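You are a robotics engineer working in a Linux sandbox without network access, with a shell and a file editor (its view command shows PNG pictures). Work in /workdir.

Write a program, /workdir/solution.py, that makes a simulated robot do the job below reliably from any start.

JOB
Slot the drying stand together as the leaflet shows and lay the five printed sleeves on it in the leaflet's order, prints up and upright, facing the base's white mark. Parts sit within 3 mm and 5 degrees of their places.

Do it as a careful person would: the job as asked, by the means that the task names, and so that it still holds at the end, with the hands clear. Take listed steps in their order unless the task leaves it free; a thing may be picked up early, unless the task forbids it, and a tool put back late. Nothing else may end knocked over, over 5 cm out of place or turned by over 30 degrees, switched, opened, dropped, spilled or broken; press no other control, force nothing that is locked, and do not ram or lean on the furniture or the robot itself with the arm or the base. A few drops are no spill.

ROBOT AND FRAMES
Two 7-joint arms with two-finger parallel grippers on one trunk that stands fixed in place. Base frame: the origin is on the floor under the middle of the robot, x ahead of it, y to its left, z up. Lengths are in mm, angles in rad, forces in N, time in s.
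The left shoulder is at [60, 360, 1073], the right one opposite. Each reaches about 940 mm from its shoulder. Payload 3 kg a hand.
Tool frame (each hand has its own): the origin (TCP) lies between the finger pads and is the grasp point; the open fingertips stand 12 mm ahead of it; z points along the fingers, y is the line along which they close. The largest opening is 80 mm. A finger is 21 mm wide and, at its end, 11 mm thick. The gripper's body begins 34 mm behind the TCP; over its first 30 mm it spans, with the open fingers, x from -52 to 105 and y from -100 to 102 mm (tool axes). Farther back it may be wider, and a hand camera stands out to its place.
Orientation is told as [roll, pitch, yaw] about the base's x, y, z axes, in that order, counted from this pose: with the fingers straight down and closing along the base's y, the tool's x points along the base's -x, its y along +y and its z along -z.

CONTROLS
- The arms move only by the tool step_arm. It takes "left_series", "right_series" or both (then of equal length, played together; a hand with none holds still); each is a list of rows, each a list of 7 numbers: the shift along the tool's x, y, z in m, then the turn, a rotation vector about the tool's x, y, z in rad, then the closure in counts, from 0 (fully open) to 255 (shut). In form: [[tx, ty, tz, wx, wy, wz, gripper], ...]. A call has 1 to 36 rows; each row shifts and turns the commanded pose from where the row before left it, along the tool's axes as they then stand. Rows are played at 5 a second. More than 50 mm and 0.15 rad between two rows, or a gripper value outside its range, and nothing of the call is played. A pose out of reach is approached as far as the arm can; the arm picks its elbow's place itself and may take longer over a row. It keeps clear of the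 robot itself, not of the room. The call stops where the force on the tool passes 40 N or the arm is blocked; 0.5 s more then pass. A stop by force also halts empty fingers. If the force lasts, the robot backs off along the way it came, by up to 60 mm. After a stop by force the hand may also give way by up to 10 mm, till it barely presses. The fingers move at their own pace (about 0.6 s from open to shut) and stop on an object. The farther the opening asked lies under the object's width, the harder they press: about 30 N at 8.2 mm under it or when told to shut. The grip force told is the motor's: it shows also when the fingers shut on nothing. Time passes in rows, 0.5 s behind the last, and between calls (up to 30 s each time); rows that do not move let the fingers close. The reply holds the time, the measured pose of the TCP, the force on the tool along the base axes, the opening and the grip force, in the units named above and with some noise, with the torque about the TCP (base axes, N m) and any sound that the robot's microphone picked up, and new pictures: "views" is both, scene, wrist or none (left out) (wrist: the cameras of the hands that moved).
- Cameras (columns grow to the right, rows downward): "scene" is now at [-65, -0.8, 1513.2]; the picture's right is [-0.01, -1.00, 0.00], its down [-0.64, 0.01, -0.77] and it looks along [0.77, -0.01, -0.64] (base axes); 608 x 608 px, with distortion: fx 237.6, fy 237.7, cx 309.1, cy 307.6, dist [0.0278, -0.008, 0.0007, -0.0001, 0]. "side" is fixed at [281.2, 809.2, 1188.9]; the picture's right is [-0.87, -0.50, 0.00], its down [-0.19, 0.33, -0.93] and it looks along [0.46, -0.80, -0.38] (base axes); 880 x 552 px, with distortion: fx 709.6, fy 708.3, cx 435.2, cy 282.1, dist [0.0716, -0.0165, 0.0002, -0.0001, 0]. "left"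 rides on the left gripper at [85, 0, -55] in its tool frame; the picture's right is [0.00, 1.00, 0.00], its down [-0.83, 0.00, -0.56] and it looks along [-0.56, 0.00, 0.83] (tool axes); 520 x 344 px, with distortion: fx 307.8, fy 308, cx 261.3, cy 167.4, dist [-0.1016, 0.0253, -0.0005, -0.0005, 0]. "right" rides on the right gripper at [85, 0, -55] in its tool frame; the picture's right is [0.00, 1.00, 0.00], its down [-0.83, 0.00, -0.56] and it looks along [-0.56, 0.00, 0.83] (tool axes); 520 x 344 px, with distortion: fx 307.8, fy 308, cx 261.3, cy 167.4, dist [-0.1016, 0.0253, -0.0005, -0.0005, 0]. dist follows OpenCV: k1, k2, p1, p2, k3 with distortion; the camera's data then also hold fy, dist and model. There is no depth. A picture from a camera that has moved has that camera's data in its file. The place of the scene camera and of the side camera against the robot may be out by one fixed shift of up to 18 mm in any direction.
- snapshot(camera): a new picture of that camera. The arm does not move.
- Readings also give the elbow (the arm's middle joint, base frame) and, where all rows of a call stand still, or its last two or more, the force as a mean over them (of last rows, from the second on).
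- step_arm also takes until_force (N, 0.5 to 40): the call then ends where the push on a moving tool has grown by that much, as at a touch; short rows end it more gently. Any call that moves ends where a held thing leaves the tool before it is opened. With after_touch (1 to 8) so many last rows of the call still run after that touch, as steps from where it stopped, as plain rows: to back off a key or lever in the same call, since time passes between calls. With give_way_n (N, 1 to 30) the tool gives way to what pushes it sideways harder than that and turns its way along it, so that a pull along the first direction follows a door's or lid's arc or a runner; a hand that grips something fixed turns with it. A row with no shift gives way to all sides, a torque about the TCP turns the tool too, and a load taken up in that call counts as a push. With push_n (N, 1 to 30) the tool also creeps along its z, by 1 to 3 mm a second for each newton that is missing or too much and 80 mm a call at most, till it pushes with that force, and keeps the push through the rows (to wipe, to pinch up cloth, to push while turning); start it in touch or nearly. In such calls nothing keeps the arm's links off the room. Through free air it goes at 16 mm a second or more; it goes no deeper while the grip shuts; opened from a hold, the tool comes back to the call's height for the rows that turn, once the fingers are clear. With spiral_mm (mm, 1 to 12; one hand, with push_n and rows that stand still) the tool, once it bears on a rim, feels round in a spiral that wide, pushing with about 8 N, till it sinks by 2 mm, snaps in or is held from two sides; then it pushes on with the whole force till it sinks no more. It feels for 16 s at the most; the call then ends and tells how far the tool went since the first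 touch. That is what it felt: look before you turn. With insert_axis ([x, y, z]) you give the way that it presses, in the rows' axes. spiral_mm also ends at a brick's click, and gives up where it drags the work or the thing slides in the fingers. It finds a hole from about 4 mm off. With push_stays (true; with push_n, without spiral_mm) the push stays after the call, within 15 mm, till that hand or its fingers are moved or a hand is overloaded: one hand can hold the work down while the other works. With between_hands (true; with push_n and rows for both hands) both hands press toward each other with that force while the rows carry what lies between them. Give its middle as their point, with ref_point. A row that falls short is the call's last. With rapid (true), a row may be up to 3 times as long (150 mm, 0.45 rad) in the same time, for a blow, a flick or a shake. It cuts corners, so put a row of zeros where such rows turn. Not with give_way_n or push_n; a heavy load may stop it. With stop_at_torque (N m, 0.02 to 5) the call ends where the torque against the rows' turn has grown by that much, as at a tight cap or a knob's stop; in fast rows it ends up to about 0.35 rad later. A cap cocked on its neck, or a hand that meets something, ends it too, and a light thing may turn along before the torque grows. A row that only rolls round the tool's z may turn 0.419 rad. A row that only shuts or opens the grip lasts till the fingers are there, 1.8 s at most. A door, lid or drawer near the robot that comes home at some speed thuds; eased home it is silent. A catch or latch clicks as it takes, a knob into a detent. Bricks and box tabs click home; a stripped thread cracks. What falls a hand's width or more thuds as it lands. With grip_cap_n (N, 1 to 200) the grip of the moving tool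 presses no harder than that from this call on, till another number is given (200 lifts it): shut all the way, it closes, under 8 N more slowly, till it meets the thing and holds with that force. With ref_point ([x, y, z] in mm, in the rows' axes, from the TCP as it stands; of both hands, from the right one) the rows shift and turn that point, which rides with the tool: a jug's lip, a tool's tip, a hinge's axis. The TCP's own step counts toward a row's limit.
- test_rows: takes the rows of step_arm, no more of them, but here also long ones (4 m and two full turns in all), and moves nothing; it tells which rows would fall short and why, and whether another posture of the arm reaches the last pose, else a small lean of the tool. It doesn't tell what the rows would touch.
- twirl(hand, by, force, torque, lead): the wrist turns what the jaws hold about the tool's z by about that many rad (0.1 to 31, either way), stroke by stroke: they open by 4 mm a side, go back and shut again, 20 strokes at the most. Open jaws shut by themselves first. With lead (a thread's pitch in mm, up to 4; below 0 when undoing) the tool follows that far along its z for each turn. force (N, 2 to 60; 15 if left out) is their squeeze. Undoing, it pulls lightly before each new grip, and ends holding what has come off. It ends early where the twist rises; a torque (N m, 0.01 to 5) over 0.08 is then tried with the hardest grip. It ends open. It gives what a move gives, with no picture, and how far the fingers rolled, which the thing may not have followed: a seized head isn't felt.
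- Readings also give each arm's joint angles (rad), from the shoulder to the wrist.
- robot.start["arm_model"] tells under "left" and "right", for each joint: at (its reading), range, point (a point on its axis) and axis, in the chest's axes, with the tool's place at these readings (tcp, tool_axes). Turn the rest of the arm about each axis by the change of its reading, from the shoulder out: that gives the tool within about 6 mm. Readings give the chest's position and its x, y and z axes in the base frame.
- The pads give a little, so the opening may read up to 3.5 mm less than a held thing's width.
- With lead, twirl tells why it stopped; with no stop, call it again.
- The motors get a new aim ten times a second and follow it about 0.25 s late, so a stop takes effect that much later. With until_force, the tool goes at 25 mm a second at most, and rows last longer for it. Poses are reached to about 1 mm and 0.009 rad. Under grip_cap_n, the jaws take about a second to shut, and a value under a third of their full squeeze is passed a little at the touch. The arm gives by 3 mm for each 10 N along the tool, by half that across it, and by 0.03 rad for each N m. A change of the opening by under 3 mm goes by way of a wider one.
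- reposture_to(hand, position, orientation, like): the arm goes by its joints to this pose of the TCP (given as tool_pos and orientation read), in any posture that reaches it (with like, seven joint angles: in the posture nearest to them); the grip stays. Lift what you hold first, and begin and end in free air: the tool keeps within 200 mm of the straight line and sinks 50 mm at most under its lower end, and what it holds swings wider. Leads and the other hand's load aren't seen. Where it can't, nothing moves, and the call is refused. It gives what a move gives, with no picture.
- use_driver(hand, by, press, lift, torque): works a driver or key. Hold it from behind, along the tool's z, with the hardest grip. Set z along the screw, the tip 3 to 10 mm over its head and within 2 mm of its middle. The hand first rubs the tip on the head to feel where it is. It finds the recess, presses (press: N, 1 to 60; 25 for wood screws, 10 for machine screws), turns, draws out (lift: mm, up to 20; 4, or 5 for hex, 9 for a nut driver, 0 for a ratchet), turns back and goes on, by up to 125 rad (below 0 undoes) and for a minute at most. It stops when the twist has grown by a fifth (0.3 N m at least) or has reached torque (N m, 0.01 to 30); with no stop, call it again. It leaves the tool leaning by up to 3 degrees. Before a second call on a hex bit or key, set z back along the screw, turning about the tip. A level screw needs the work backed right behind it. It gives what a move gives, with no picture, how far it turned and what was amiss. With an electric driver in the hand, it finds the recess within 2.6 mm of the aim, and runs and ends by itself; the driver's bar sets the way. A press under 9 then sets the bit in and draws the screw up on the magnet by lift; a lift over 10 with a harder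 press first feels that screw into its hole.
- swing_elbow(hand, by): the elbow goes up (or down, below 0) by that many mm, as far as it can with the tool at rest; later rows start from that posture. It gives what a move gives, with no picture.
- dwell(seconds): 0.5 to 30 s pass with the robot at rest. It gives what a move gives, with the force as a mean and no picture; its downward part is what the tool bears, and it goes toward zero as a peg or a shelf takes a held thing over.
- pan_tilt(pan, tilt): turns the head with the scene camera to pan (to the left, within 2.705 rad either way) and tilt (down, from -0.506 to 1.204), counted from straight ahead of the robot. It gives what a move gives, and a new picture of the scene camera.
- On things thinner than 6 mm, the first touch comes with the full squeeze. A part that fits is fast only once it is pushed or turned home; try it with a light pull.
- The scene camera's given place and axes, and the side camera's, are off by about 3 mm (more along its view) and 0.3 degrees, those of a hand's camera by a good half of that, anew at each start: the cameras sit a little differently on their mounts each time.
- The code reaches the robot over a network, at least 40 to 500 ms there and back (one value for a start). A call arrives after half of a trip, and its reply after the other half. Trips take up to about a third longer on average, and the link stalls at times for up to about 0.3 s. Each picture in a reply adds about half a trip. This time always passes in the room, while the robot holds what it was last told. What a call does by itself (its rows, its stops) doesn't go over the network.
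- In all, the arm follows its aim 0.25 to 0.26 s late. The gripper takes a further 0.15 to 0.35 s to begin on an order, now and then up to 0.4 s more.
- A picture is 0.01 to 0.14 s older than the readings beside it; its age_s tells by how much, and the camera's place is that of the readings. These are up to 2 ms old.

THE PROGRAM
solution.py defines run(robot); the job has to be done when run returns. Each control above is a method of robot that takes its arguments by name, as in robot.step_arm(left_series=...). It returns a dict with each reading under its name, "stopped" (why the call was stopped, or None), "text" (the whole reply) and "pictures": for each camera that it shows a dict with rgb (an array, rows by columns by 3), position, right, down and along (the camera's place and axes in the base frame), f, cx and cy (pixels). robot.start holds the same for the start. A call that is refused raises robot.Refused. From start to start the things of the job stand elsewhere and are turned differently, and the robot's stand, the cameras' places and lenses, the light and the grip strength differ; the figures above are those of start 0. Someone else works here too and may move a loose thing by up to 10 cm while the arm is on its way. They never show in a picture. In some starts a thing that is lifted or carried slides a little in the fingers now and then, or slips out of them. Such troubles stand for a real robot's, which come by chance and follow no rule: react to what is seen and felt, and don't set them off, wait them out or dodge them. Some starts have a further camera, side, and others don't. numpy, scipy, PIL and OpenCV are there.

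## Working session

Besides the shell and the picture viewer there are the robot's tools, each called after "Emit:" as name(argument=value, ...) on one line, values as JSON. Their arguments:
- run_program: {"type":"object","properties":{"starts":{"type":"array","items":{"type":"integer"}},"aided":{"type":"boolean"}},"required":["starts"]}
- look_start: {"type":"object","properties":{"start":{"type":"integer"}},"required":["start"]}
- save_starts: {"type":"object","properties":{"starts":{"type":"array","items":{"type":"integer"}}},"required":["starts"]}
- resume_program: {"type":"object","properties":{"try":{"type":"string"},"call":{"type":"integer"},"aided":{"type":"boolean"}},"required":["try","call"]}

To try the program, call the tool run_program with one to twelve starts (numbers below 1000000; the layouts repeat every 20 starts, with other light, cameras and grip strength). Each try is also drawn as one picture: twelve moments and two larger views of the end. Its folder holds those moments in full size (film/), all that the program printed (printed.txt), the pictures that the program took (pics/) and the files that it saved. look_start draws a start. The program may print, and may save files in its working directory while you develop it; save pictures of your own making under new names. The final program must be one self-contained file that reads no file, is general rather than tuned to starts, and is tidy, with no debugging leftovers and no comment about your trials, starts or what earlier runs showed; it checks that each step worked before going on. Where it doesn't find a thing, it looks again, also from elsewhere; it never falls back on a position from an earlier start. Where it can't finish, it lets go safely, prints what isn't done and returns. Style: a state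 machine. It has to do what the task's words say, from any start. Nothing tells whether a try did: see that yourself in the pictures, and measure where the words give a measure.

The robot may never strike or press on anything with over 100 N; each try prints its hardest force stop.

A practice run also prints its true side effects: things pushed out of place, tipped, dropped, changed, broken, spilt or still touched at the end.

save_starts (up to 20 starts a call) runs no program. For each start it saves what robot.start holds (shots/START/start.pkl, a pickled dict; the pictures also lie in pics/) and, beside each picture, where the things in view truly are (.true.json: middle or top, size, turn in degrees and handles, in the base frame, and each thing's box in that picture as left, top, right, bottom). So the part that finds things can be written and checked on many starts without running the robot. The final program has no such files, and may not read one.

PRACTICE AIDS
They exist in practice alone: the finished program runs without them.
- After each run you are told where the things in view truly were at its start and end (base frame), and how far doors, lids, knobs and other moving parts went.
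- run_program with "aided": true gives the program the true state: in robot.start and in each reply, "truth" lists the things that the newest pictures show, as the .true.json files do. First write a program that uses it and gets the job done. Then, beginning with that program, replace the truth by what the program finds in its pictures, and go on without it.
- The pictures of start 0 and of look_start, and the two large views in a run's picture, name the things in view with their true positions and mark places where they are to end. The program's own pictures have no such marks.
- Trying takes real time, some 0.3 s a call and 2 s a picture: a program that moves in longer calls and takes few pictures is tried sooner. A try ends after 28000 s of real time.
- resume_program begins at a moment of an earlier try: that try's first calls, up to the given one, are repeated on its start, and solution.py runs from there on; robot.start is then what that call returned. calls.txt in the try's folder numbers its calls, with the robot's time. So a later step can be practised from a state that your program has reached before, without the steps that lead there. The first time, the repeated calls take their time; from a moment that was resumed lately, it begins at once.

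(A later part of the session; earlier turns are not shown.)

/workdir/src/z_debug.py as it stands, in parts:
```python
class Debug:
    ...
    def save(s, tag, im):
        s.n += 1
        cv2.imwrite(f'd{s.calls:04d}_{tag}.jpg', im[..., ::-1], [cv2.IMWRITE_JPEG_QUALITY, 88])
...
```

Emit:
run_program(starts=[21,22,23,24,25,26,27,28,29,30,31,38], aided=true)

```text
start 21: the program ran to its end; ended at 485 s after 189 calls; force stops 0; side effects: none; picture: runs/011_start21/film.png
truly, at the start (base frame, mm): stand base middle [459.0, 39.0, 753.0], turned -91.0 degrees; cross bearer middle [462.0, 324.0, 772.0], turned 0.0 degrees; cross bearer middle [462.0, 288.0, 772.0], turned 0.0 degrees; cross bearer middle [462.0, 252.0, 772.0], turned 0.0 degrees; toothed rail middle [462.0, 396.0, 776.0], turned 0.0 degrees; side guard middle [462.0, 468.0, 776.0], turned 0.0 degrees; toothed rail middle [462.0, 360.0, 776.0], turned 0.0 degrees; side guard middle [462.0, 432.0, 776.0], turned 0.0 degrees; orange printed sleeve middle [528.0, -264.0, 759.0], turned -90.0 degrees; green printed sleeve middle [324.0, -263.0, 759.0], turned -90.0 degrees; purple printed sleeve middle [596.0, -264.0, 759.0], turned -90.0 degrees; red printed sleeve middle [460.0, -264.0, 759.0], turned -90.0 degrees; blue printed sleeve middle [392.0, -263.0, 759.0], turned -90.0 degrees; sleeve board middle [460.0, -264.0, 749.0], turned -90.0 degrees; slat board middle [462.0, 360.0, 749.0], turned -90.0 degrees; leaflet middle [798.0, 74.0, 873.0], turned -92.0 degrees
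truly, at the end (base frame, mm): stand base middle [459.0, 39.0, 753.0], turned -91.0 degrees; cross bearer middle [459.0, 39.0, 779.0], turned -91.0 degrees; cross bearer middle [559.0, 37.0, 779.0], turned -91.0 degrees; cross bearer middle [462.0, 252.0, 772.0], turned 0.0 degrees; toothed rail middle [462.0, 396.0, 776.0], turned 0.0 degrees; side guard middle [462.0, 468.0, 776.0], turned 0.0 degrees; toothed rail middle [462.0, 360.0, 776.0], turned 0.0 degrees; side guard middle [462.0, 432.0, 776.0], turned 0.0 degrees; orange printed sleeve middle [528.0, -264.0, 759.0], turned -90.0 degrees; green printed sleeve middle [324.0, -263.0, 759.0], turned -90.0 degrees; purple printed sleeve middle [596.0, -264.0, 759.0], turned -90.0 degrees; red printed sleeve middle [460.0, -264.0, 759.0], turned -90.0 degrees; blue printed sleeve middle [392.0, -263.0, 759.0], turned -90.0 degrees; slat board middle [462.0, 360.0, 749.0], turned -90.0 degrees; green t-shirt middle [498.0, 687.0, 766.0]; sleeve board middle [460.0, -264.0, 749.0], turned -90.0 degrees
find: no bearer is to be seen
find: no bearer is to be seen
find: no bearer is to be seen
find: no bearer is to be seen
find: no bearer is to be seen
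find: no bearer is to be seen
not done: bearer, rail, rail, guard, guard, blue, red, purple, green, orange

start 22: the program crashed; ended at 625 s after 320 calls; force stops 0; side effects: dr green is still touched; picture: runs/011_start22/film.png
truly, at the start (base frame, mm): stand base middle [503.0, 105.0, 753.0], turned -90.0 degrees; cross bearer middle [522.0, 374.0, 772.0], turned -2.0 degrees; cross bearer middle [520.0, 338.0, 772.0], turned -2.0 degrees; cross bearer middle [519.0, 302.0, 772.0], turned -2.0 degrees; toothed rail middle [525.0, 445.0, 776.0], turned -2.0 degrees; side guard middle [527.0, 517.0, 776.0], turned -2.0 degrees; toothed rail middle [523.0, 409.0, 776.0], turned -2.0 degrees; side guard middle [526.0, 481.0, 776.0], turned -2.0 degrees; orange printed sleeve middle [600.0, -210.0, 759.0], turned -95.0 degrees; green printed sleeve middle [397.0, -193.0, 759.0], turned -95.0 degrees; purple printed sleeve middle [668.0, -216.0, 759.0], turned -95.0 degrees; red printed sleeve middle [532.0, -205.0, 759.0], turned -95.0 degrees; blue printed sleeve middle [465.0, -199.0, 759.0], turned -95.0 degrees; sleeve board middle [532.0, -205.0, 749.0], turned -95.0 degrees; slat board middle [523.0, 409.0, 749.0], turned -92.0 degrees; leaflet middle [840.0, 80.0, 873.0], turned -88.0 degrees
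truly, at the end (base frame, mm): stand base middle [500.0, 105.0, 753.0], turned -90.0 degrees; cross bearer middle [400.0, 106.0, 779.0], turned -91.0 degrees; cross bearer middle [500.0, 105.0, 779.0], turned -90.0 degrees; cross bearer middle [600.0, 104.0, 779.0], turned -91.0 degrees; toothed rail middle [499.0, 35.0, 803.0], turned -1.0 degrees; side guard middle [498.0, -28.0, 803.0], turned -1.0 degrees; toothed rail middle [500.0, 175.0, 803.0], turned -1.0 degrees; side guard middle [501.0, 238.0, 803.0], turned -1.0 degrees; orange printed sleeve middle [600.0, -210.0, 759.0], turned -95.0 degrees; green printed sleeve middle [452.0, 102.0, 873.0], turned -90.0 degrees; purple printed sleeve middle [503.0, 105.0, 821.0], turned -90.0 degrees; red printed sleeve middle [553.0, 103.0, 821.0], turned -90.0 degrees; blue printed sleeve middle [603.0, 104.0, 821.0], turned -90.0 degrees; slat board middle [523.0, 410.0, 749.0], turned -92.0 degrees; sleeve board middle [532.0, -205.0, 749.0], turned -95.0 degrees; leaflet middle [840.0, 80.0, 873.0], turned -88.0 degrees
Traceback (most recent call last):
  File "solution.py", line 1176, in run
    Job(robot).run()
    ~~~~~~~~~~~~~~^^
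  File "solution.py", line 994, in run
    state = getattr(self, state.name.lower())()
  File "solution.py", line 1101, in align
    finds = search(views[:1], part, pads, 30, np.radians(np.arange(-20, 20.1, 0.5)), 1, 2)
  File "solution.py", line 460, in search
    size = cv2.getOptimalDFTSize(int(2 * (reach + np.abs(places).max()) / cell) + 2)
                                                  ~~~~~~~~~~~~~~~~~~^^
ValueError: zero-size array to reduction operation maximum which has no identity

start 23: the program ran to its end; ended at 745 s after 431 calls; force stops 0; side effects: none; picture: runs/011_start23/film.png
truly, at the start (base frame, mm): stand base middle [598.0, -50.0, 753.0], turned -91.0 degrees; cross bearer middle [621.0, 224.0, 772.0], turned 0.0 degrees; cross bearer middle [621.0, 188.0, 772.0], turned 0.0 degrees; cross bearer middle [620.0, 152.0, 772.0], turned 0.0 degrees; toothed rail middle [621.0, 296.0, 776.0], turned 0.0 degrees; side guard middle [621.0, 368.0, 776.0], turned 0.0 degrees; toothed rail middle [621.0, 260.0, 776.0], turned 0.0 degrees; side guard middle [621.0, 332.0, 776.0], turned 0.0 degrees; orange printed sleeve middle [682.0, -378.0, 759.0], turned -87.0 degrees; green printed sleeve middle [478.0, -390.0, 759.0], turned -87.0 degrees; purple printed sleeve middle [750.0, -375.0, 759.0], turned -87.0 degrees; red printed sleeve middle [614.0, -382.0, 759.0], turned -87.0 degrees; blue printed sleeve middle [546.0, -386.0, 759.0], turned -87.0 degrees; sleeve board middle [614.0, -382.0, 749.0], turned -87.0 degrees; slat board middle [621.0, 260.0, 749.0], turned -90.0 degrees; leaflet middle [928.0, -23.0, 873.0], turned -92.0 degrees
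truly, at the end (base frame, mm): stand base middle [598.0, -49.0, 753.0], turned -91.0 degrees; cross bearer middle [498.0, -48.0, 779.0], turned -91.0 degrees; cross bearer middle [598.0, -49.0, 779.0], turned -91.0 degrees; cross bearer middle [698.0, -50.0, 779.0], turned -91.0 degrees; toothed rail middle [597.0, -120.0, 803.0], turned -1.0 degrees; side guard middle [597.0, -182.0, 803.0], turned -1.0 degrees; toothed rail middle [599.0, 21.0, 803.0], turned -1.0 degrees; side guard middle [599.0, 83.0, 803.0], turned -1.0 degrees; orange printed sleeve middle [501.0, -52.0, 821.0], turned -91.0 degrees; green printed sleeve middle [551.0, -50.0, 821.0], turned -91.0 degrees; purple printed sleeve middle [601.0, -51.0, 821.0], turned -91.0 degrees; red printed sleeve middle [651.0, -51.0, 821.0], turned -91.0 degrees; blue printed sleeve middle [701.0, -52.0, 821.0], turned -91.0 degrees; sleeve board middle [614.0, -382.0, 749.0], turned -87.0 degrees; green t-shirt middle [648.0, 587.0, 766.0]; slat board middle [621.0, 260.0, 749.0], turned -90.0 degrees
pick: the fingers have met something beside the guard
seat: the orange does not go in
seat: the orange does not go in
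seat: the orange does not go in
seat: the orange does not go in
check: the orange does not sit in its place
pick: the fingers have met something beside the orange
not done: orange

start 24: the program ran to its end; ended at 595 s after 334 calls; force stops 0; side effects: none; picture: runs/011_start24/film.png
truly, at the start (base frame, mm): stand base middle [671.0, 104.0, 753.0], turned -88.0 degrees; cross bearer middle [677.0, 369.0, 772.0], turned 0.0 degrees; cross bearer middle [677.0, 333.0, 772.0], turned 0.0 degrees; cross bearer middle [677.0, 297.0, 772.0], turned 0.0 degrees; toothed rail middle [676.0, 441.0, 776.0], turned 0.0 degrees; side guard middle [676.0, 512.0, 776.0], turned 0.0 degrees; toothed rail middle [676.0, 405.0, 776.0], turned 0.0 degrees; side guard middle [676.0, 476.0, 776.0], turned 0.0 degrees; orange printed sleeve middle [725.0, -235.0, 759.0], turned -90.0 degrees; green printed sleeve middle [521.0, -235.0, 759.0], turned -90.0 degrees; purple printed sleeve middle [793.0, -235.0, 759.0], turned -90.0 degrees; red printed sleeve middle [657.0, -235.0, 759.0], turned -90.0 degrees; blue printed sleeve middle [589.0, -235.0, 759.0], turned -90.0 degrees; sleeve board middle [657.0, -235.0, 749.0], turned -90.0 degrees; slat board middle [676.0, 405.0, 749.0], turned -90.0 degrees
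truly, at the end (base frame, mm): stand base middle [670.0, 104.0, 753.0], turned -88.0 degrees; cross bearer middle [570.0, 100.0, 779.0], turned -87.0 degrees; cross bearer middle [669.0, 104.0, 779.0], turned -87.0 degrees; cross bearer middle [769.0, 108.0, 779.0], turned -87.0 degrees; toothed rail middle [673.0, 34.0, 803.0], turned 2.0 degrees; side guard middle [676.0, -29.0, 803.0], turned 2.0 degrees; toothed rail middle [667.0, 174.0, 803.0], turned 3.0 degrees; side guard middle [664.0, 237.0, 803.0], turned 2.0 degrees; orange printed sleeve middle [573.0, 99.0, 821.0], turned -87.0 degrees; green printed sleeve middle [623.0, 101.0, 821.0], turned -87.0 degrees; purple printed sleeve middle [673.0, 105.0, 821.0], turned -87.0 degrees; red printed sleeve middle [723.0, 107.0, 821.0], turned -87.0 degrees; blue printed sleeve middle [773.0, 109.0, 821.0], turned -87.0 degrees; slat board middle [676.0, 404.0, 749.0], turned -90.0 degrees
all done

start 25: the program crashed; ended at 800 s after 394 calls; force stops 0; side effects: dr orange is still touched; picture: runs/011_start25/film.png
truly, at the start (base frame, mm): stand base middle [486.0, 113.0, 753.0], turned -90.0 degrees; cross bearer middle [462.0, 374.0, 772.0], turned 0.0 degrees; cross bearer middle [462.0, 338.0, 772.0], turned 0.0 degrees; cross bearer middle [462.0, 302.0, 772.0], turned 0.0 degrees; toothed rail middle [462.0, 446.0, 776.0], turned 0.0 degrees; side guard middle [462.0, 518.0, 776.0], turned 0.0 degrees; toothed rail middle [462.0, 410.0, 776.0], turned 0.0 degrees; side guard middle [462.0, 482.0, 776.0], turned 0.0 degrees; orange printed sleeve middle [537.0, -220.0, 759.0], turned -88.0 degrees; green printed sleeve middle [333.0, -228.0, 759.0], turned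 -88.0 degrees; purple printed sleeve middle [605.0, -218.0, 759.0], turned -88.0 degrees; red printed sleeve middle [469.0, -223.0, 759.0], turned -88.0 degrees; blue printed sleeve middle [401.0, -226.0, 759.0], turned -88.0 degrees; sleeve board middle [469.0, -223.0, 749.0], turned -88.0 degrees; slat board middle [462.0, 410.0, 749.0], turned -90.0 degrees; leaflet middle [788.0, 82.0, 873.0], turned -90.0 degrees
truly, at the end (base frame, mm): stand base middle [486.0, 113.0, 753.0], turned -90.0 degrees; cross bearer middle [486.0, 113.0, 779.0], turned -90.0 degrees; cross bearer middle [586.0, 114.0, 779.0], turned -90.0 degrees; cross bearer middle [386.0, 113.0, 779.0], turned -90.0 degrees; toothed rail middle [487.0, 43.0, 803.0], turned 0.0 degrees; side guard middle [487.0, -19.0, 803.0], turned 0.0 degrees; toothed rail middle [486.0, 183.0, 803.0], turned 0.0 degrees; side guard middle [485.0, 247.0, 803.0], turned 0.0 degrees; orange printed sleeve middle [392.0, 111.0, 874.0], turned -90.0 degrees; green printed sleeve middle [440.0, 114.0, 821.0], turned -89.0 degrees; purple printed sleeve middle [490.0, 113.0, 821.0], turned -89.0 degrees; red printed sleeve middle [540.0, 114.0, 821.0], turned -89.0 degrees; blue printed sleeve middle [590.0, 113.0, 821.0], turned -89.0 degrees; slat board middle [462.0, 410.0, 749.0], turned -90.0 degrees; sleeve board middle [469.0, -223.0, 749.0], turned -88.0 degrees; leaflet middle [788.0, 82.0, 873.0], turned -90.0 degrees
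find: no bearer is to be seen
find: no bearer is to be seen
find: no bearer is to be seen
Traceback (most recent call last):
  File "solution.py", line 1176, in run
    Job(robot).run()
    ~~~~~~~~~~~~~~^^
  File "solution.py", line 994, in run
    state = getattr(self, state.name.lower())()
  File "solution.py", line 1101, in align
    finds = search(views[:1], part, pads, 30, np.radians(np.arange(-20, 20.1, 0.5)), 1, 2)
  File "solution.py", line 460, in search
    size = cv2.getOptimalDFTSize(int(2 * (reach + np.abs(places).max()) / cell) + 2)
                                                  ~~~~~~~~~~~~~~~~~~^^
ValueError: zero-size array to reduction operation maximum which has no identity

start 26: the program ran to its end; ended at 569 s after 320 calls; force stops 0; side effects: none; picture: runs/011_start26/film.png
truly, at the start (base frame, mm): stand base middle [687.0, -1.0, 753.0], turned -92.0 degrees; cross bearer middle [672.0, 277.0, 772.0], turned 3.0 degrees; cross bearer middle [674.0, 241.0, 772.0], turned 3.0 degrees; cross bearer middle [676.0, 205.0, 772.0], turned 3.0 degrees; toothed rail middle [667.0, 349.0, 776.0], turned 3.0 degrees; side guard middle [663.0, 421.0, 776.0], turned 3.0 degrees; toothed rail middle [669.0, 313.0, 776.0], turned 3.0 degrees; side guard middle [665.0, 385.0, 776.0], turned 3.0 degrees; orange printed sleeve middle [722.0, -339.0, 759.0], turned -92.0 degrees; green printed sleeve middle [518.0, -333.0, 759.0], turned -92.0 degrees; purple printed sleeve middle [790.0, -341.0, 759.0], turned -92.0 degrees; red printed sleeve middle [654.0, -337.0, 759.0], turned -92.0 degrees; blue printed sleeve middle [586.0, -335.0, 759.0], turned -92.0 degrees; sleeve board middle [654.0, -337.0, 749.0], turned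 -92.0 degrees; slat board middle [669.0, 313.0, 749.0], turned -87.0 degrees
truly, at the end (base frame, mm): stand base middle [687.0, -1.0, 753.0], turned -92.0 degrees; cross bearer middle [587.0, 3.0, 779.0], turned -92.0 degrees; cross bearer middle [687.0, -1.0, 779.0], turned -92.0 degrees; cross bearer middle [787.0, -5.0, 779.0], turned -92.0 degrees; toothed rail middle [684.0, -71.0, 803.0], turned -2.0 degrees; side guard middle [682.0, -134.0, 803.0], turned -2.0 degrees; toothed rail middle [690.0, 69.0, 803.0], turned -2.0 degrees; side guard middle [693.0, 132.0, 803.0], turned -2.0 degrees; orange printed sleeve middle [591.0, 2.0, 821.0], turned -92.0 degrees; green printed sleeve middle [641.0, 1.0, 821.0], turned -92.0 degrees; purple printed sleeve middle [691.0, -2.0, 821.0], turned -92.0 degrees; red printed sleeve middle [741.0, -4.0, 821.0], turned -92.0 degrees; blue printed sleeve middle [791.0, -5.0, 821.0], turned -92.0 degrees; sleeve board middle [654.0, -337.0, 749.0], turned -92.0 degrees; green t-shirt middle [698.0, 638.0, 766.0]; slat board middle [669.0, 313.0, 749.0], turned -87.0 degrees
all done

start 27: the program ran to its end; ended at 788 s after 357 calls; force stops 0; side effects: none; picture: runs/011_start27/film.png
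truly, at the start (base frame, mm): stand base middle [589.0, -63.0, 753.0], turned -91.0 degrees; cross bearer middle [578.0, 226.0, 772.0], turned 1.0 degrees; cross bearer middle [579.0, 190.0, 772.0], turned 1.0 degrees; cross bearer middle [579.0, 154.0, 772.0], turned 1.0 degrees; toothed rail middle [577.0, 298.0, 776.0], turned 1.0 degrees; side guard middle [577.0, 370.0, 776.0], turned 1.0 degrees; toothed rail middle [578.0, 262.0, 776.0], turned 1.0 degrees; side guard middle [577.0, 334.0, 776.0], turned 1.0 degrees; orange printed sleeve middle [632.0, -363.0, 759.0], turned -89.0 degrees; green printed sleeve middle [428.0, -365.0, 759.0], turned -89.0 degrees; purple printed sleeve middle [700.0, -363.0, 759.0], turned -89.0 degrees; red printed sleeve middle [564.0, -364.0, 759.0], turned -89.0 degrees; blue printed sleeve middle [496.0, -365.0, 759.0], turned -89.0 degrees; slat board middle [578.0, 262.0, 749.0], turned -89.0 degrees; sleeve board middle [564.0, -364.0, 749.0], turned -89.0 degrees; leaflet middle [911.0, -32.0, 873.0], turned -85.0 degrees
truly, at the end (base frame, mm): stand base middle [588.0, -62.0, 753.0], turned -91.0 degrees; cross bearer middle [488.0, -60.0, 779.0], turned -91.0 degrees; cross bearer middle [588.0, -62.0, 779.0], turned -91.0 degrees; cross bearer middle [688.0, -64.0, 779.0], turned -91.0 degrees; toothed rail middle [587.0, -132.0, 803.0], turned -1.0 degrees; side guard middle [586.0, -195.0, 803.0], turned -1.0 degrees; toothed rail middle [589.0, 8.0, 803.0], turned -1.0 degrees; side guard middle [590.0, 71.0, 803.0], turned -1.0 degrees; orange printed sleeve middle [491.0, -62.0, 821.0], turned -91.0 degrees; green printed sleeve middle [541.0, -61.0, 821.0], turned -91.0 degrees; purple printed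 sleeve middle [591.0, -63.0, 821.0], turned -91.0 degrees; red printed sleeve middle [641.0, -64.0, 821.0], turned -91.0 degrees; blue printed sleeve middle [691.0, -63.0, 821.0], turned -91.0 degrees; green t-shirt middle [598.0, 587.0, 766.0]; sleeve board middle [564.0, -364.0, 749.0], turned -89.0 degrees; slat board middle [578.0, 265.0, 749.0], turned -90.0 degrees
all done

start 28: the program ran to its end; ended at 619 s after 259 calls; force stops 0; side effects: none; picture: runs/011_start28/film.png
truly, at the start (base frame, mm): stand base middle [564.0, -60.0, 753.0], turned -93.0 degrees; cross bearer middle [562.0, 224.0, 772.0], turned 0.0 degrees; cross bearer middle [562.0, 188.0, 772.0], turned 0.0 degrees; cross bearer middle [562.0, 152.0, 772.0], turned 0.0 degrees; toothed rail middle [562.0, 296.0, 776.0], turned 0.0 degrees; side guard middle [562.0, 368.0, 776.0], turned 0.0 degrees; toothed rail middle [562.0, 260.0, 776.0], turned 0.0 degrees; side guard middle [562.0, 332.0, 776.0], turned 0.0 degrees; orange printed sleeve middle [654.0, -372.0, 759.0], turned -92.0 degrees; green printed sleeve middle [451.0, -364.0, 759.0], turned -92.0 degrees; purple printed sleeve middle [722.0, -374.0, 759.0], turned -92.0 degrees; red printed sleeve middle [587.0, -369.0, 759.0], turned -92.0 degrees; blue printed sleeve middle [519.0, -366.0, 759.0], turned -92.0 degrees; slat board middle [562.0, 260.0, 749.0], turned -90.0 degrees; sleeve board middle [587.0, -369.0, 749.0], turned -92.0 degrees; leaflet middle [913.0, -23.0, 873.0], turned -90.0 degrees
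truly, at the end (base frame, mm): stand base middle [564.0, -60.0, 753.0], turned -93.0 degrees; cross bearer middle [564.0, -59.0, 779.0], turned -93.0 degrees; cross bearer middle [664.0, -64.0, 779.0], turned -93.0 degrees; cross bearer middle [465.0, -55.0, 779.0], turned -93.0 degrees; toothed rail middle [555.0, 99.0, 768.0], turned -4.0 degrees; side guard middle [562.0, 368.0, 776.0], turned 0.0 degrees; toothed rail middle [568.0, 10.0, 803.0], turned -2.0 degrees; side guard middle [562.0, 332.0, 776.0], turned 0.0 degrees; orange printed sleeve middle [654.0, -372.0, 759.0], turned -92.0 degrees; green printed sleeve middle [451.0, -364.0, 759.0], turned -92.0 degrees; purple printed sleeve middle [722.0, -374.0, 759.0], turned -92.0 degrees; red printed sleeve middle [587.0, -369.0, 759.0], turned -92.0 degrees; blue printed sleeve middle [519.0, -366.0, 759.0], turned -92.0 degrees; green t-shirt middle [598.0, 588.0, 766.0]; sleeve board middle [587.0, -369.0, 749.0], turned -92.0 degrees; slat board middle [562.0, 260.0, 749.0], turned -90.0 degrees
carry: the rail has left the fingers
carry: the rail has left the fingers
find: no rail is to be seen
find: no rail is to be seen
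find: the rail cannot be taken to its place
find: the rail cannot be taken to its place
find: the rail cannot be taken to its place
not done: rail, guard, guard, blue, red, purple, green, orange

start 29: the program ran to its end; ended at 593 s after 316 calls; force stops 0; side effects: none; picture: runs/011_start29/film.png
truly, at the start (base frame, mm): stand base middle [497.0, -46.0, 753.0], turned -86.0 degrees; cross bearer middle [512.0, 224.0, 772.0], turned 0.0 degrees; cross bearer middle [512.0, 188.0, 772.0], turned 0.0 degrees; cross bearer middle [512.0, 152.0, 772.0], turned 0.0 degrees; toothed rail middle [512.0, 296.0, 776.0], turned 0.0 degrees; side guard middle [512.0, 368.0, 776.0], turned 0.0 degrees; toothed rail middle [512.0, 260.0, 776.0], turned 0.0 degrees; side guard middle [512.0, 332.0, 776.0], turned 0.0 degrees; orange printed sleeve middle [592.0, -386.0, 759.0], turned -92.0 degrees; green printed sleeve middle [388.0, -378.0, 759.0], turned -92.0 degrees; purple printed sleeve middle [660.0, -389.0, 759.0], turned -92.0 degrees; red printed sleeve middle [524.0, -384.0, 759.0], turned -92.0 degrees; blue printed sleeve middle [456.0, -381.0, 759.0], turned -92.0 degrees; slat board middle [512.0, 260.0, 749.0], turned -90.0 degrees; sleeve board middle [524.0, -384.0, 749.0], turned -92.0 degrees; leaflet middle [824.0, -37.0, 873.0], turned -87.0 degrees
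truly, at the end (base frame, mm): stand base middle [496.0, -46.0, 753.0], turned -86.0 degrees; cross bearer middle [396.0, -53.0, 779.0], turned -86.0 degrees; cross bearer middle [496.0, -46.0, 779.0], turned -86.0 degrees; cross bearer middle [596.0, -39.0, 779.0], turned -86.0 degrees; toothed rail middle [501.0, -116.0, 803.0], turned 4.0 degrees; side guard middle [505.0, -179.0, 803.0], turned 4.0 degrees; toothed rail middle [491.0, 24.0, 803.0], turned 4.0 degrees; side guard middle [487.0, 87.0, 803.0], turned 4.0 degrees; orange printed sleeve middle [400.0, -54.0, 821.0], turned -86.0 degrees; green printed sleeve middle [450.0, -49.0, 821.0], turned -86.0 degrees; purple printed sleeve middle [500.0, -47.0, 821.0], turned -86.0 degrees; red printed sleeve middle [549.0, -43.0, 821.0], turned -86.0 degrees; blue printed sleeve middle [599.0, -39.0, 821.0], turned -86.0 degrees; green t-shirt middle [548.0, 588.0, 766.0]; sleeve board middle [524.0, -384.0, 749.0], turned -92.0 degrees; slat board middle [512.0, 260.0, 749.0], turned -90.0 degrees
all done

start 30: the program ran to its end; ended at 43 s after 33 calls; force stops 7, the hardest at 42 N; side effects: none; picture: runs/011_start30/film.png
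truly, at the start (base frame, mm): stand base middle [595.0, 147.0, 753.0], turned -92.0 degrees; cross bearer middle [603.0, 422.0, 772.0], turned -1.0 degrees; cross bearer middle [602.0, 386.0, 772.0], turned -1.0 degrees; cross bearer middle [602.0, 350.0, 772.0], turned -1.0 degrees; toothed rail middle [604.0, 494.0, 776.0], turned -1.0 degrees; side guard middle [605.0, 566.0, 776.0], turned -1.0 degrees; toothed rail middle [603.0, 458.0, 776.0], turned -1.0 degrees; side guard middle [605.0, 530.0, 776.0], turned -1.0 degrees; orange printed sleeve middle [702.0, -182.0, 759.0], turned -95.0 degrees; green printed sleeve middle [499.0, -162.0, 759.0], turned -95.0 degrees; purple printed sleeve middle [769.0, -188.0, 759.0], turned -95.0 degrees; red printed sleeve middle [634.0, -175.0, 759.0], turned -95.0 degrees; blue printed sleeve middle [566.0, -169.0, 759.0], turned -95.0 degrees; slat board middle [603.0, 458.0, 749.0], turned -91.0 degrees; sleeve board middle [634.0, -175.0, 749.0], turned -95.0 degrees
truly, at the end (base frame, mm): stand base middle [595.0, 147.0, 753.0], turned -92.0 degrees; cross bearer middle [603.0, 422.0, 772.0], turned -1.0 degrees; cross bearer middle [602.0, 386.0, 772.0], turned -1.0 degrees; cross bearer middle [602.0, 350.0, 772.0], turned -1.0 degrees; toothed rail middle [604.0, 494.0, 776.0], turned -1.0 degrees; side guard middle [605.0, 566.0, 776.0], turned -1.0 degrees; toothed rail middle [603.0, 458.0, 776.0], turned -1.0 degrees; side guard middle [605.0, 530.0, 776.0], turned -1.0 degrees; orange printed sleeve middle [702.0, -182.0, 759.0], turned -95.0 degrees; green printed sleeve middle [499.0, -162.0, 759.0], turned -95.0 degrees; purple printed sleeve middle [769.0, -188.0, 759.0], turned -95.0 degrees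; red printed sleeve middle [634.0, -175.0, 759.0], turned -95.0 degrees; blue printed sleeve middle [566.0, -169.0, 759.0], turned -95.0 degrees; slat board middle [603.0, 458.0, 749.0], turned -91.0 degrees
survey: the right arm has not arrived: stopped in row 11 (right hand): the force on the tool passed its limit at 40 N (the readings are from after the stop); the commanded pose is now the measured one
survey: the right arm has not arrived: stopped in row 2 (right hand): the force on the tool passed its limit at 42 N (the readings are from after the stop); the commanded pose is now the measured one
survey: the right arm has not arrived: stopped in row 2 (right hand): the force on the tool passed its limit at 40 N (the readings are from after the stop); the commanded pose is now the measured one
survey: the right arm has not arrived: stopped in row 2 (right hand): the force on the tool passed its limit at 40 N (the readings are from after the stop); the commanded pose is now the measured one
survey: the right arm has not arrived: stopped in row 3 (right hand): the force on the tool passed its limit at 40 N (the readings are from after the stop); the commanded pose is now the measured one
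survey: the right arm has not arrived: stopped in row 2 (right hand): the force on the tool passed its limit at 40 N (the readings are from after the stop); the commanded pose is now the measured one
leave: the right arm has not arrived: stopped in row 3 (right hand): the force on the tool passed its limit at 40 N (the readings are from after the stop); the commanded pose is now the measured one

start 31: the program ran to its end; ended at 636 s after 361 calls; force stops 0; side effects: none; picture: runs/011_start31/film.png
truly, at the start (base frame, mm): stand base middle [565.0, 96.0, 753.0], turned -86.0 degrees; cross bearer middle [562.0, 374.0, 772.0], turned 0.0 degrees; cross bearer middle [562.0, 338.0, 772.0], turned 0.0 degrees; cross bearer middle [562.0, 302.0, 772.0], turned 0.0 degrees; toothed rail middle [562.0, 446.0, 776.0], turned 0.0 degrees; side guard middle [562.0, 518.0, 776.0], turned 0.0 degrees; toothed rail middle [562.0, 410.0, 776.0], turned 0.0 degrees; side guard middle [562.0, 482.0, 776.0], turned 0.0 degrees; orange printed sleeve middle [658.0, -210.0, 759.0], turned -90.0 degrees; green printed sleeve middle [454.0, -211.0, 759.0], turned -90.0 degrees; purple printed sleeve middle [726.0, -210.0, 759.0], turned -90.0 degrees; red printed sleeve middle [590.0, -210.0, 759.0], turned -90.0 degrees; blue printed sleeve middle [522.0, -210.0, 759.0], turned -90.0 degrees; sleeve board middle [590.0, -210.0, 749.0], turned -90.0 degrees; slat board middle [562.0, 410.0, 749.0], turned -90.0 degrees; leaflet middle [892.0, 74.0, 873.0], turned -95.0 degrees
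truly, at the end (base frame, mm): stand base middle [565.0, 96.0, 753.0], turned -86.0 degrees; cross bearer middle [565.0, 96.0, 779.0], turned -86.0 degrees; cross bearer middle [465.0, 89.0, 779.0], turned -86.0 degrees; cross bearer middle [665.0, 102.0, 779.0], turned -86.0 degrees; toothed rail middle [569.0, 25.0, 803.0], turned 4.0 degrees; side guard middle [573.0, -37.0, 803.0], turned 4.0 degrees; toothed rail middle [561.0, 166.0, 803.0], turned 4.0 degrees; side guard middle [557.0, 228.0, 803.0], turned 4.0 degrees; orange printed sleeve middle [468.0, 90.0, 821.0], turned -87.0 degrees; green printed sleeve middle [518.0, 93.0, 821.0], turned -87.0 degrees; purple printed sleeve middle [568.0, 97.0, 821.0], turned -87.0 degrees; red printed sleeve middle [618.0, 99.0, 821.0], turned -87.0 degrees; blue printed sleeve middle [668.0, 102.0, 821.0], turned -87.0 degrees; slat board middle [562.0, 410.0, 749.0], turned -90.0 degrees; green t-shirt middle [598.0, 737.0, 766.0]; sleeve board middle [590.0, -210.0, 749.0], turned -90.0 degrees
all done

start 38: the program ran to its end; ended at 826 s after 380 calls; force stops 0; side effects: dr green is still touched; picture: runs/011_start38/film.png
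truly, at the start (base frame, mm): stand base middle [574.0, 60.0, 753.0], turned 88.0 degrees; cross bearer middle [612.0, 324.0, 772.0], turned 0.0 degrees; cross bearer middle [612.0, 288.0, 772.0], turned 0.0 degrees; cross bearer middle [612.0, 252.0, 772.0], turned 0.0 degrees; toothed rail middle [612.0, 396.0, 776.0], turned 0.0 degrees; side guard middle [612.0, 468.0, 776.0], turned 0.0 degrees; toothed rail middle [612.0, 360.0, 776.0], turned 0.0 degrees; side guard middle [612.0, 432.0, 776.0], turned 0.0 degrees; orange printed sleeve middle [691.0, -281.0, 759.0], turned -90.0 degrees; green printed sleeve middle [487.0, -282.0, 759.0], turned -90.0 degrees; purple printed sleeve middle [759.0, -280.0, 759.0], turned -90.0 degrees; red printed sleeve middle [623.0, -281.0, 759.0], turned -90.0 degrees; blue printed sleeve middle [555.0, -282.0, 759.0], turned -90.0 degrees; sleeve board middle [623.0, -281.0, 749.0], turned -90.0 degrees; slat board middle [612.0, 360.0, 749.0], turned -90.0 degrees
truly, at the end (base frame, mm): stand base middle [573.0, 60.0, 753.0], turned 88.0 degrees; cross bearer middle [472.0, 63.0, 779.0], turned -92.0 degrees; cross bearer middle [572.0, 60.0, 779.0], turned -92.0 degrees; cross bearer middle [672.0, 57.0, 779.0], turned -92.0 degrees; toothed rail middle [570.0, -10.0, 803.0], turned 178.0 degrees; side guard middle [569.0, -73.0, 803.0], turned -2.0 degrees; toothed rail middle [574.0, 130.0, 803.0], turned 178.0 degrees; side guard middle [577.0, 193.0, 803.0], turned -2.0 degrees; orange printed sleeve middle [691.0, -281.0, 759.0], turned -90.0 degrees; green printed sleeve middle [406.0, -482.0, 1035.0], turned -1.0 degrees; purple printed sleeve middle [569.0, 60.0, 821.0], turned 88.0 degrees; red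 printed sleeve middle [519.0, 63.0, 821.0], turned 88.0 degrees; blue printed sleeve middle [469.0, 63.0, 821.0], turned 88.0 degrees; slat board middle [612.0, 360.0, 749.0], turned -90.0 degrees; sleeve board middle [623.0, -281.0, 749.0], turned -90.0 degrees; green t-shirt middle [648.0, 688.0, 766.0]
seat: the green does not go in
seat: the green does not go in
seat: the green does not go in
seat: the green does not go in
seat: the green does not go in
seat: the green does not go in
not done: green, orange
```

```bash
cd /workdir; grep -n -B14 -A8 "has left the fingers" runs/011_start28/log.txt | cut -c1-260 | head -70; echo; head -12 runs/011_start30/log.txt | cut -c1-250; python3 - <<'EOF'
from PIL import Image
a=Image.open('/workdir/runs/011_start28/film.png').crop((0,600,1280,1000)); b=Image.open('/workdir/runs/011_start30/film.png').crop((0,600,1280,1000))
m=Image.new('RGB',(1280,800)); m.paste(a,(0,0)); m.paste(b,(0,400)); m.save('/workdir/dev/m.png')
EOF
```

```text
187-     #119 right n=21 to [ 400. -480. 1050.] err [-0.6  0.7 -0.5] [ 0.17 -0.   -0.4 ] F[0.3 0.2 0.2] open 79.9 g0.1    
188-   plan rail left grip [17.7  0.  44.5] [[-1.0, 0.0, -0.0], [0.0, 0.0, -1.0]] slack [208, 163] gaps [2.2, 5.4]
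189-PICK rail call=120 t=246.2 wall=375
190-     #121 left n=17 to [580.3 259.9 853.1] err [ 0.1 -0.1  1.5] [ 0.04  0.33 -0.03] F[-1.  -0.3 -0.2] open 15.4 g0.0    
191-     #122 left n=1 to [580.4 259.8 854.6] err [ 0.1  0.  -1.2] [-0.  0. -0.] F[-1.5 -0.7 -0.7] open 15.4 g0.1    
192-   pick rail (562.5,259.7,748.6|0.2,0.3) 0.88
193-     #123 left n=3 to [580.2 259.9 819.1] err [-0.8 -0.3 -0.6] [-0.01 -0.06 -0.04] F[-1.6  0.4 -0.3] open 15.4 g0.2    
194-     #124 left n=1 to [580.2 259.9 819.1] err [ 0.3 -0.5 -0.7] [-0.01 -0.06 -0.04] F[ 0.5 -0.1  0.2] open 15.4 g0.0    
195-     #125 left n=9 to [580.2 259.9 793.1] err [ 1.2 -0.7  0.3] [-0.01 -0.06 -0.04] F[ 0.1 -0.8 -0.2] open 15.4 g0.0 {'until_force': 6}   
196-     #126 left n=3 to [580.7 259.6 793.2] err [ 0.7 -0.2 -0. ] [-0.01 -0.15 -0.08] F[0.5 1.  0.6] open 8.8 g20.8    
197-     NEW 127 toothed rail [561.0, 259.0, 800.0] 0.0 0
198-     #127 left n=4 to [580.7 259.6 818.2] err [-0.2 -0.2 -1.1] [-0.12 -0.03 -0.02] F[ 0.7 -0.7 -0.6] open 8.8 g20.9    
199-CARRY rail call=127 t=259.1 wall=394
200-     #128 left n=12 to [586.6   9.1 877.7] err [ -4.2 157.   48.8] [0.13 0.17 2.14] F[-0.7 -1.8  0.6] open 0.0 g14.4  stopped in row 7 (left hand): the held thing left the tool; the commanded pose is now the measured one  
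201:   SETBACK the rail has left the fingers
202-RECOVER rail call=128 t=261.1 wall=397
203-     #129 left n=3 to [582.4 166.1 926.5] err [0.8 3.2 0.1] [-0.11  0.    0.17] F[-0.3 -0.1 -0.2] open 6.2 g0.1    
204-     #130 left n=5 to [582.4 166.1 976.5] err [-0.1  2.6 -0.1] [-0.11  0.    0.17] F[ 0.5 -0.4 -0.5] open 6.2 g0.0    
205-     #131 right n=3 to [ 399.4 -479.3 1049.5] err [-0.4 -0.1  0. ] [0.06 0.11 0.23] F[ 0.2 -0.2  0. ] open 79.9 g0.0    
206-     #132 right n=5 to [ 399.4 -479.3 1099.5] err [-0.1  0.1  0.7] [ 0.06 -0.    0.23] F[ 0.4  0.4 -0.5] open 79.9 g0.0    
207-FIND rail call=132 t=267.4 wall=404
208-     #133 right n=2 to [ 400. -480. 1050.] err [-1.5 -0.2 -1.4] [ 0.23  0.11 -0.17] F[ 0.   0.3 -0.1] open 79.9 g0.1    
209-     #134 left n=4 to [496.5 192.5 985.7] err [ 0.8  1.1 -0.5] [-0.05 -0.12  0.01] F[ 0.8 -0.3  0.2] open 6.2 g0.0    
--
258-   plan rail left grip [17.7  0.  44.5] [[-1.0, 0.0, -0.0], [0.0, 0.0, -1.0]] slack [202, 81] gaps [2.2, 5.1]
259-PICK rail call=163 t=327.0 wall=504
260-     #164 left n=10 to [579.9 296.2 853. ] err [1.4 1.6 0.8] [-0.29  0.17 -0.35] F[-1.1  0.4 -0.2] open 15.1 g0.1    
261-     #165 left n=1 to [581.3 297.8 853.8] err [-0.2 -0.5 -0.3] [-0.   -0.11 -0.  ] F[ 0.5 -0.4 -0.1] open 15.1 g0.0    
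262-   pick rail (562.5,295.9,748.4|0.3,0.0) 0.91
263-     #166 left n=3 to [580.2 296.  818.9] err [-0.9 -1.2 -0.6] [-0.12  0.08  0.13] F[-0.9 -0.1  0.1] open 15.1 g0.0    
264-     #167 left n=1 to [580.2 296.  818.9] err [-0.4 -0.3 -0.7] [ 0.17 -0.26  0.25] F[-0.1  0.4 -0.1] open 15.1 g0.1    
265-     #168 left n=9 to [580.2 296.  792.9] err [-0.1 -0.5 -1. ] [ 0.17 -0.26  0.25] F[-0.1  0.7  0.4] open 15.1 g0.0 {'until_force': 6}   
266-     #169 left n=3 to [580.2 295.8 792.5] err [ 0.   0.1 -0.5] [ 0.1  -0.15  0.03] F[-0.1  0.  -0.1] open 8.6 g20.6    
267-     NEW 170 toothed rail [562.0, 295.0, 801.0] 0.0 0
268-     #170 left n=4 to [580.2 295.8 817.5] err [ 0.3 -0.4 -0.2] [ 0.1  -0.15  0.14] F[ 1.  -0.7 -0.7] open 8.6 g20.9    
269-CARRY rail call=170 t=338.9 wall=517
270-     NEW 171 toothed rail [555.0, 99.0, 768.0] -4.0 0
271-     #171 left n=16 to [ 579.1 -130.3  876.6] err [-0.4 61.6 50.3] [0.43 0.53 0.48] F[-0.4 -1.6 -0.2] open 0.0 g16.1  stopped in row 14 (left hand): the held thing left the tool; the commanded pose is now the measured one  
272:   SETBACK the rail has left the fingers
273-RECOVER rail call=171 t=342.2 wall=522
274-     #172 left n=3 to [578.7 -68.7 926.9] err [1.1 4.2 1.2] [ 0.06 -0.06  0.23] F[0.2 0.2 0.4] open 6.0 g0.1    
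275-     #173 left n=5 to [578.7 -68.7 976.9] err [0.6 4.3 0.4] [ 0.06 -0.06  0.23] F[-0.5 -0.3  0.6] open 6.0 g0.1    
276-     #174 right n=3 to [ 400.1 -479.8 1049.6] err [-1.  -0.4  0. ] [-0.11  0.    0.17] F[-0.1  0.  -0.1] open 79.9 g0.1    
277-     #175 right n=5 to [ 400.1 -479.8 1099.6] err [-0.5  0.7 -0.1] [-0.11  0.    0.17] F[-0.3  0.2  0. ] open 79.9 g0.1    
278-FIND rail call=175 t=348.4 wall=529
279-     #176 left n=15 to [ 400.  480. 1050.] err [-0.1  1.7  1. ] [-0.29 -0.29 -0.4 ] F[ 0.1 -0.7 -0.2] open 6.0 g0.1    
280-     #177 right n=11 to [ 498.9 -104.   985.7] err [-0.7 -1.4 -1.2] [-0.14  0.23  0.03] F[ 0.1 -0.2  0.6] open 79.9 g0.1    

SURVEY  call=0 t=0.0 wall=0
     #1 left n=4 to [ 400.  480. 1050.] err [-0.3  0.  -1.4] [-0.11 -0.23 -0.11] F[-0.3  1.   0.1] open 79.6 g0.1    
     #2 right n=11 to [ 400. -480. 1050.] err [ 1.3 22.2  2.5] [-0.11  0.11  0.  ] F[-0.9  4.8  1.1] open 80.1 g0.0  stopped in row 11 (right hand): the force on the tool passed its limit at 40 N (the readings are from after the stop); the commanded 
   SETBACK the right arm has not arrived: stopped in row 11 (right hand): the force on the tool passed its limit at 40 N (the readings are from after the stop); the commanded pose is now the measured one
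RECOVER  call=2 t=4.3 wall=4
     #3 left n=3 to [ 399.7  480.  1048.6] err [ 0.7 -0.2  0.1] [0.11 0.23 0.11] F[-0.1  0.4 -0.3] open 79.6 g0.1    
     #4 left n=5 to [ 399.7  480.  1098.6] err [-0.6 -0.8 -0.1] [0.11 0.23 0.11] F[-0.2  0.1  0.6] open 79.6 g0.1    
     #5 right n=3 to [ 401.3 -457.8 1052.5] err [0.1 0.1 0.1] [ 0.11  0.   -0.  ] F[0.5 3.5 0.4] open 80.1 g0.1    
     #6 right n=5 to [ 401.3 -457.8 1102.5] err [ 1.2  0.8 -0.5] [0.52 0.   0.11] F[ 0.7  5.2 -2. ] open 80.1 g0.0    
SURVEY  call=6 t=9.9 wall=10
     #7 left n=2 to [ 400.  480. 1050.] err [-0.5  1.2  0.7] [-0.  0. -0.] F[-1.6 -0.3  0.9] open 79.6 g0.0    
     #8 right n=2 to [ 400. -480. 1050.] err [ 4.3 18.9 38.5] [-2.41 -0.52  0.1 ] F[-1.6  2.4  0.8] open 80.1 g0.1  stopped in row 2 (right hand): the force on the tool passed its limit at 42 N (the readings are from after the stop); the commanded po
```

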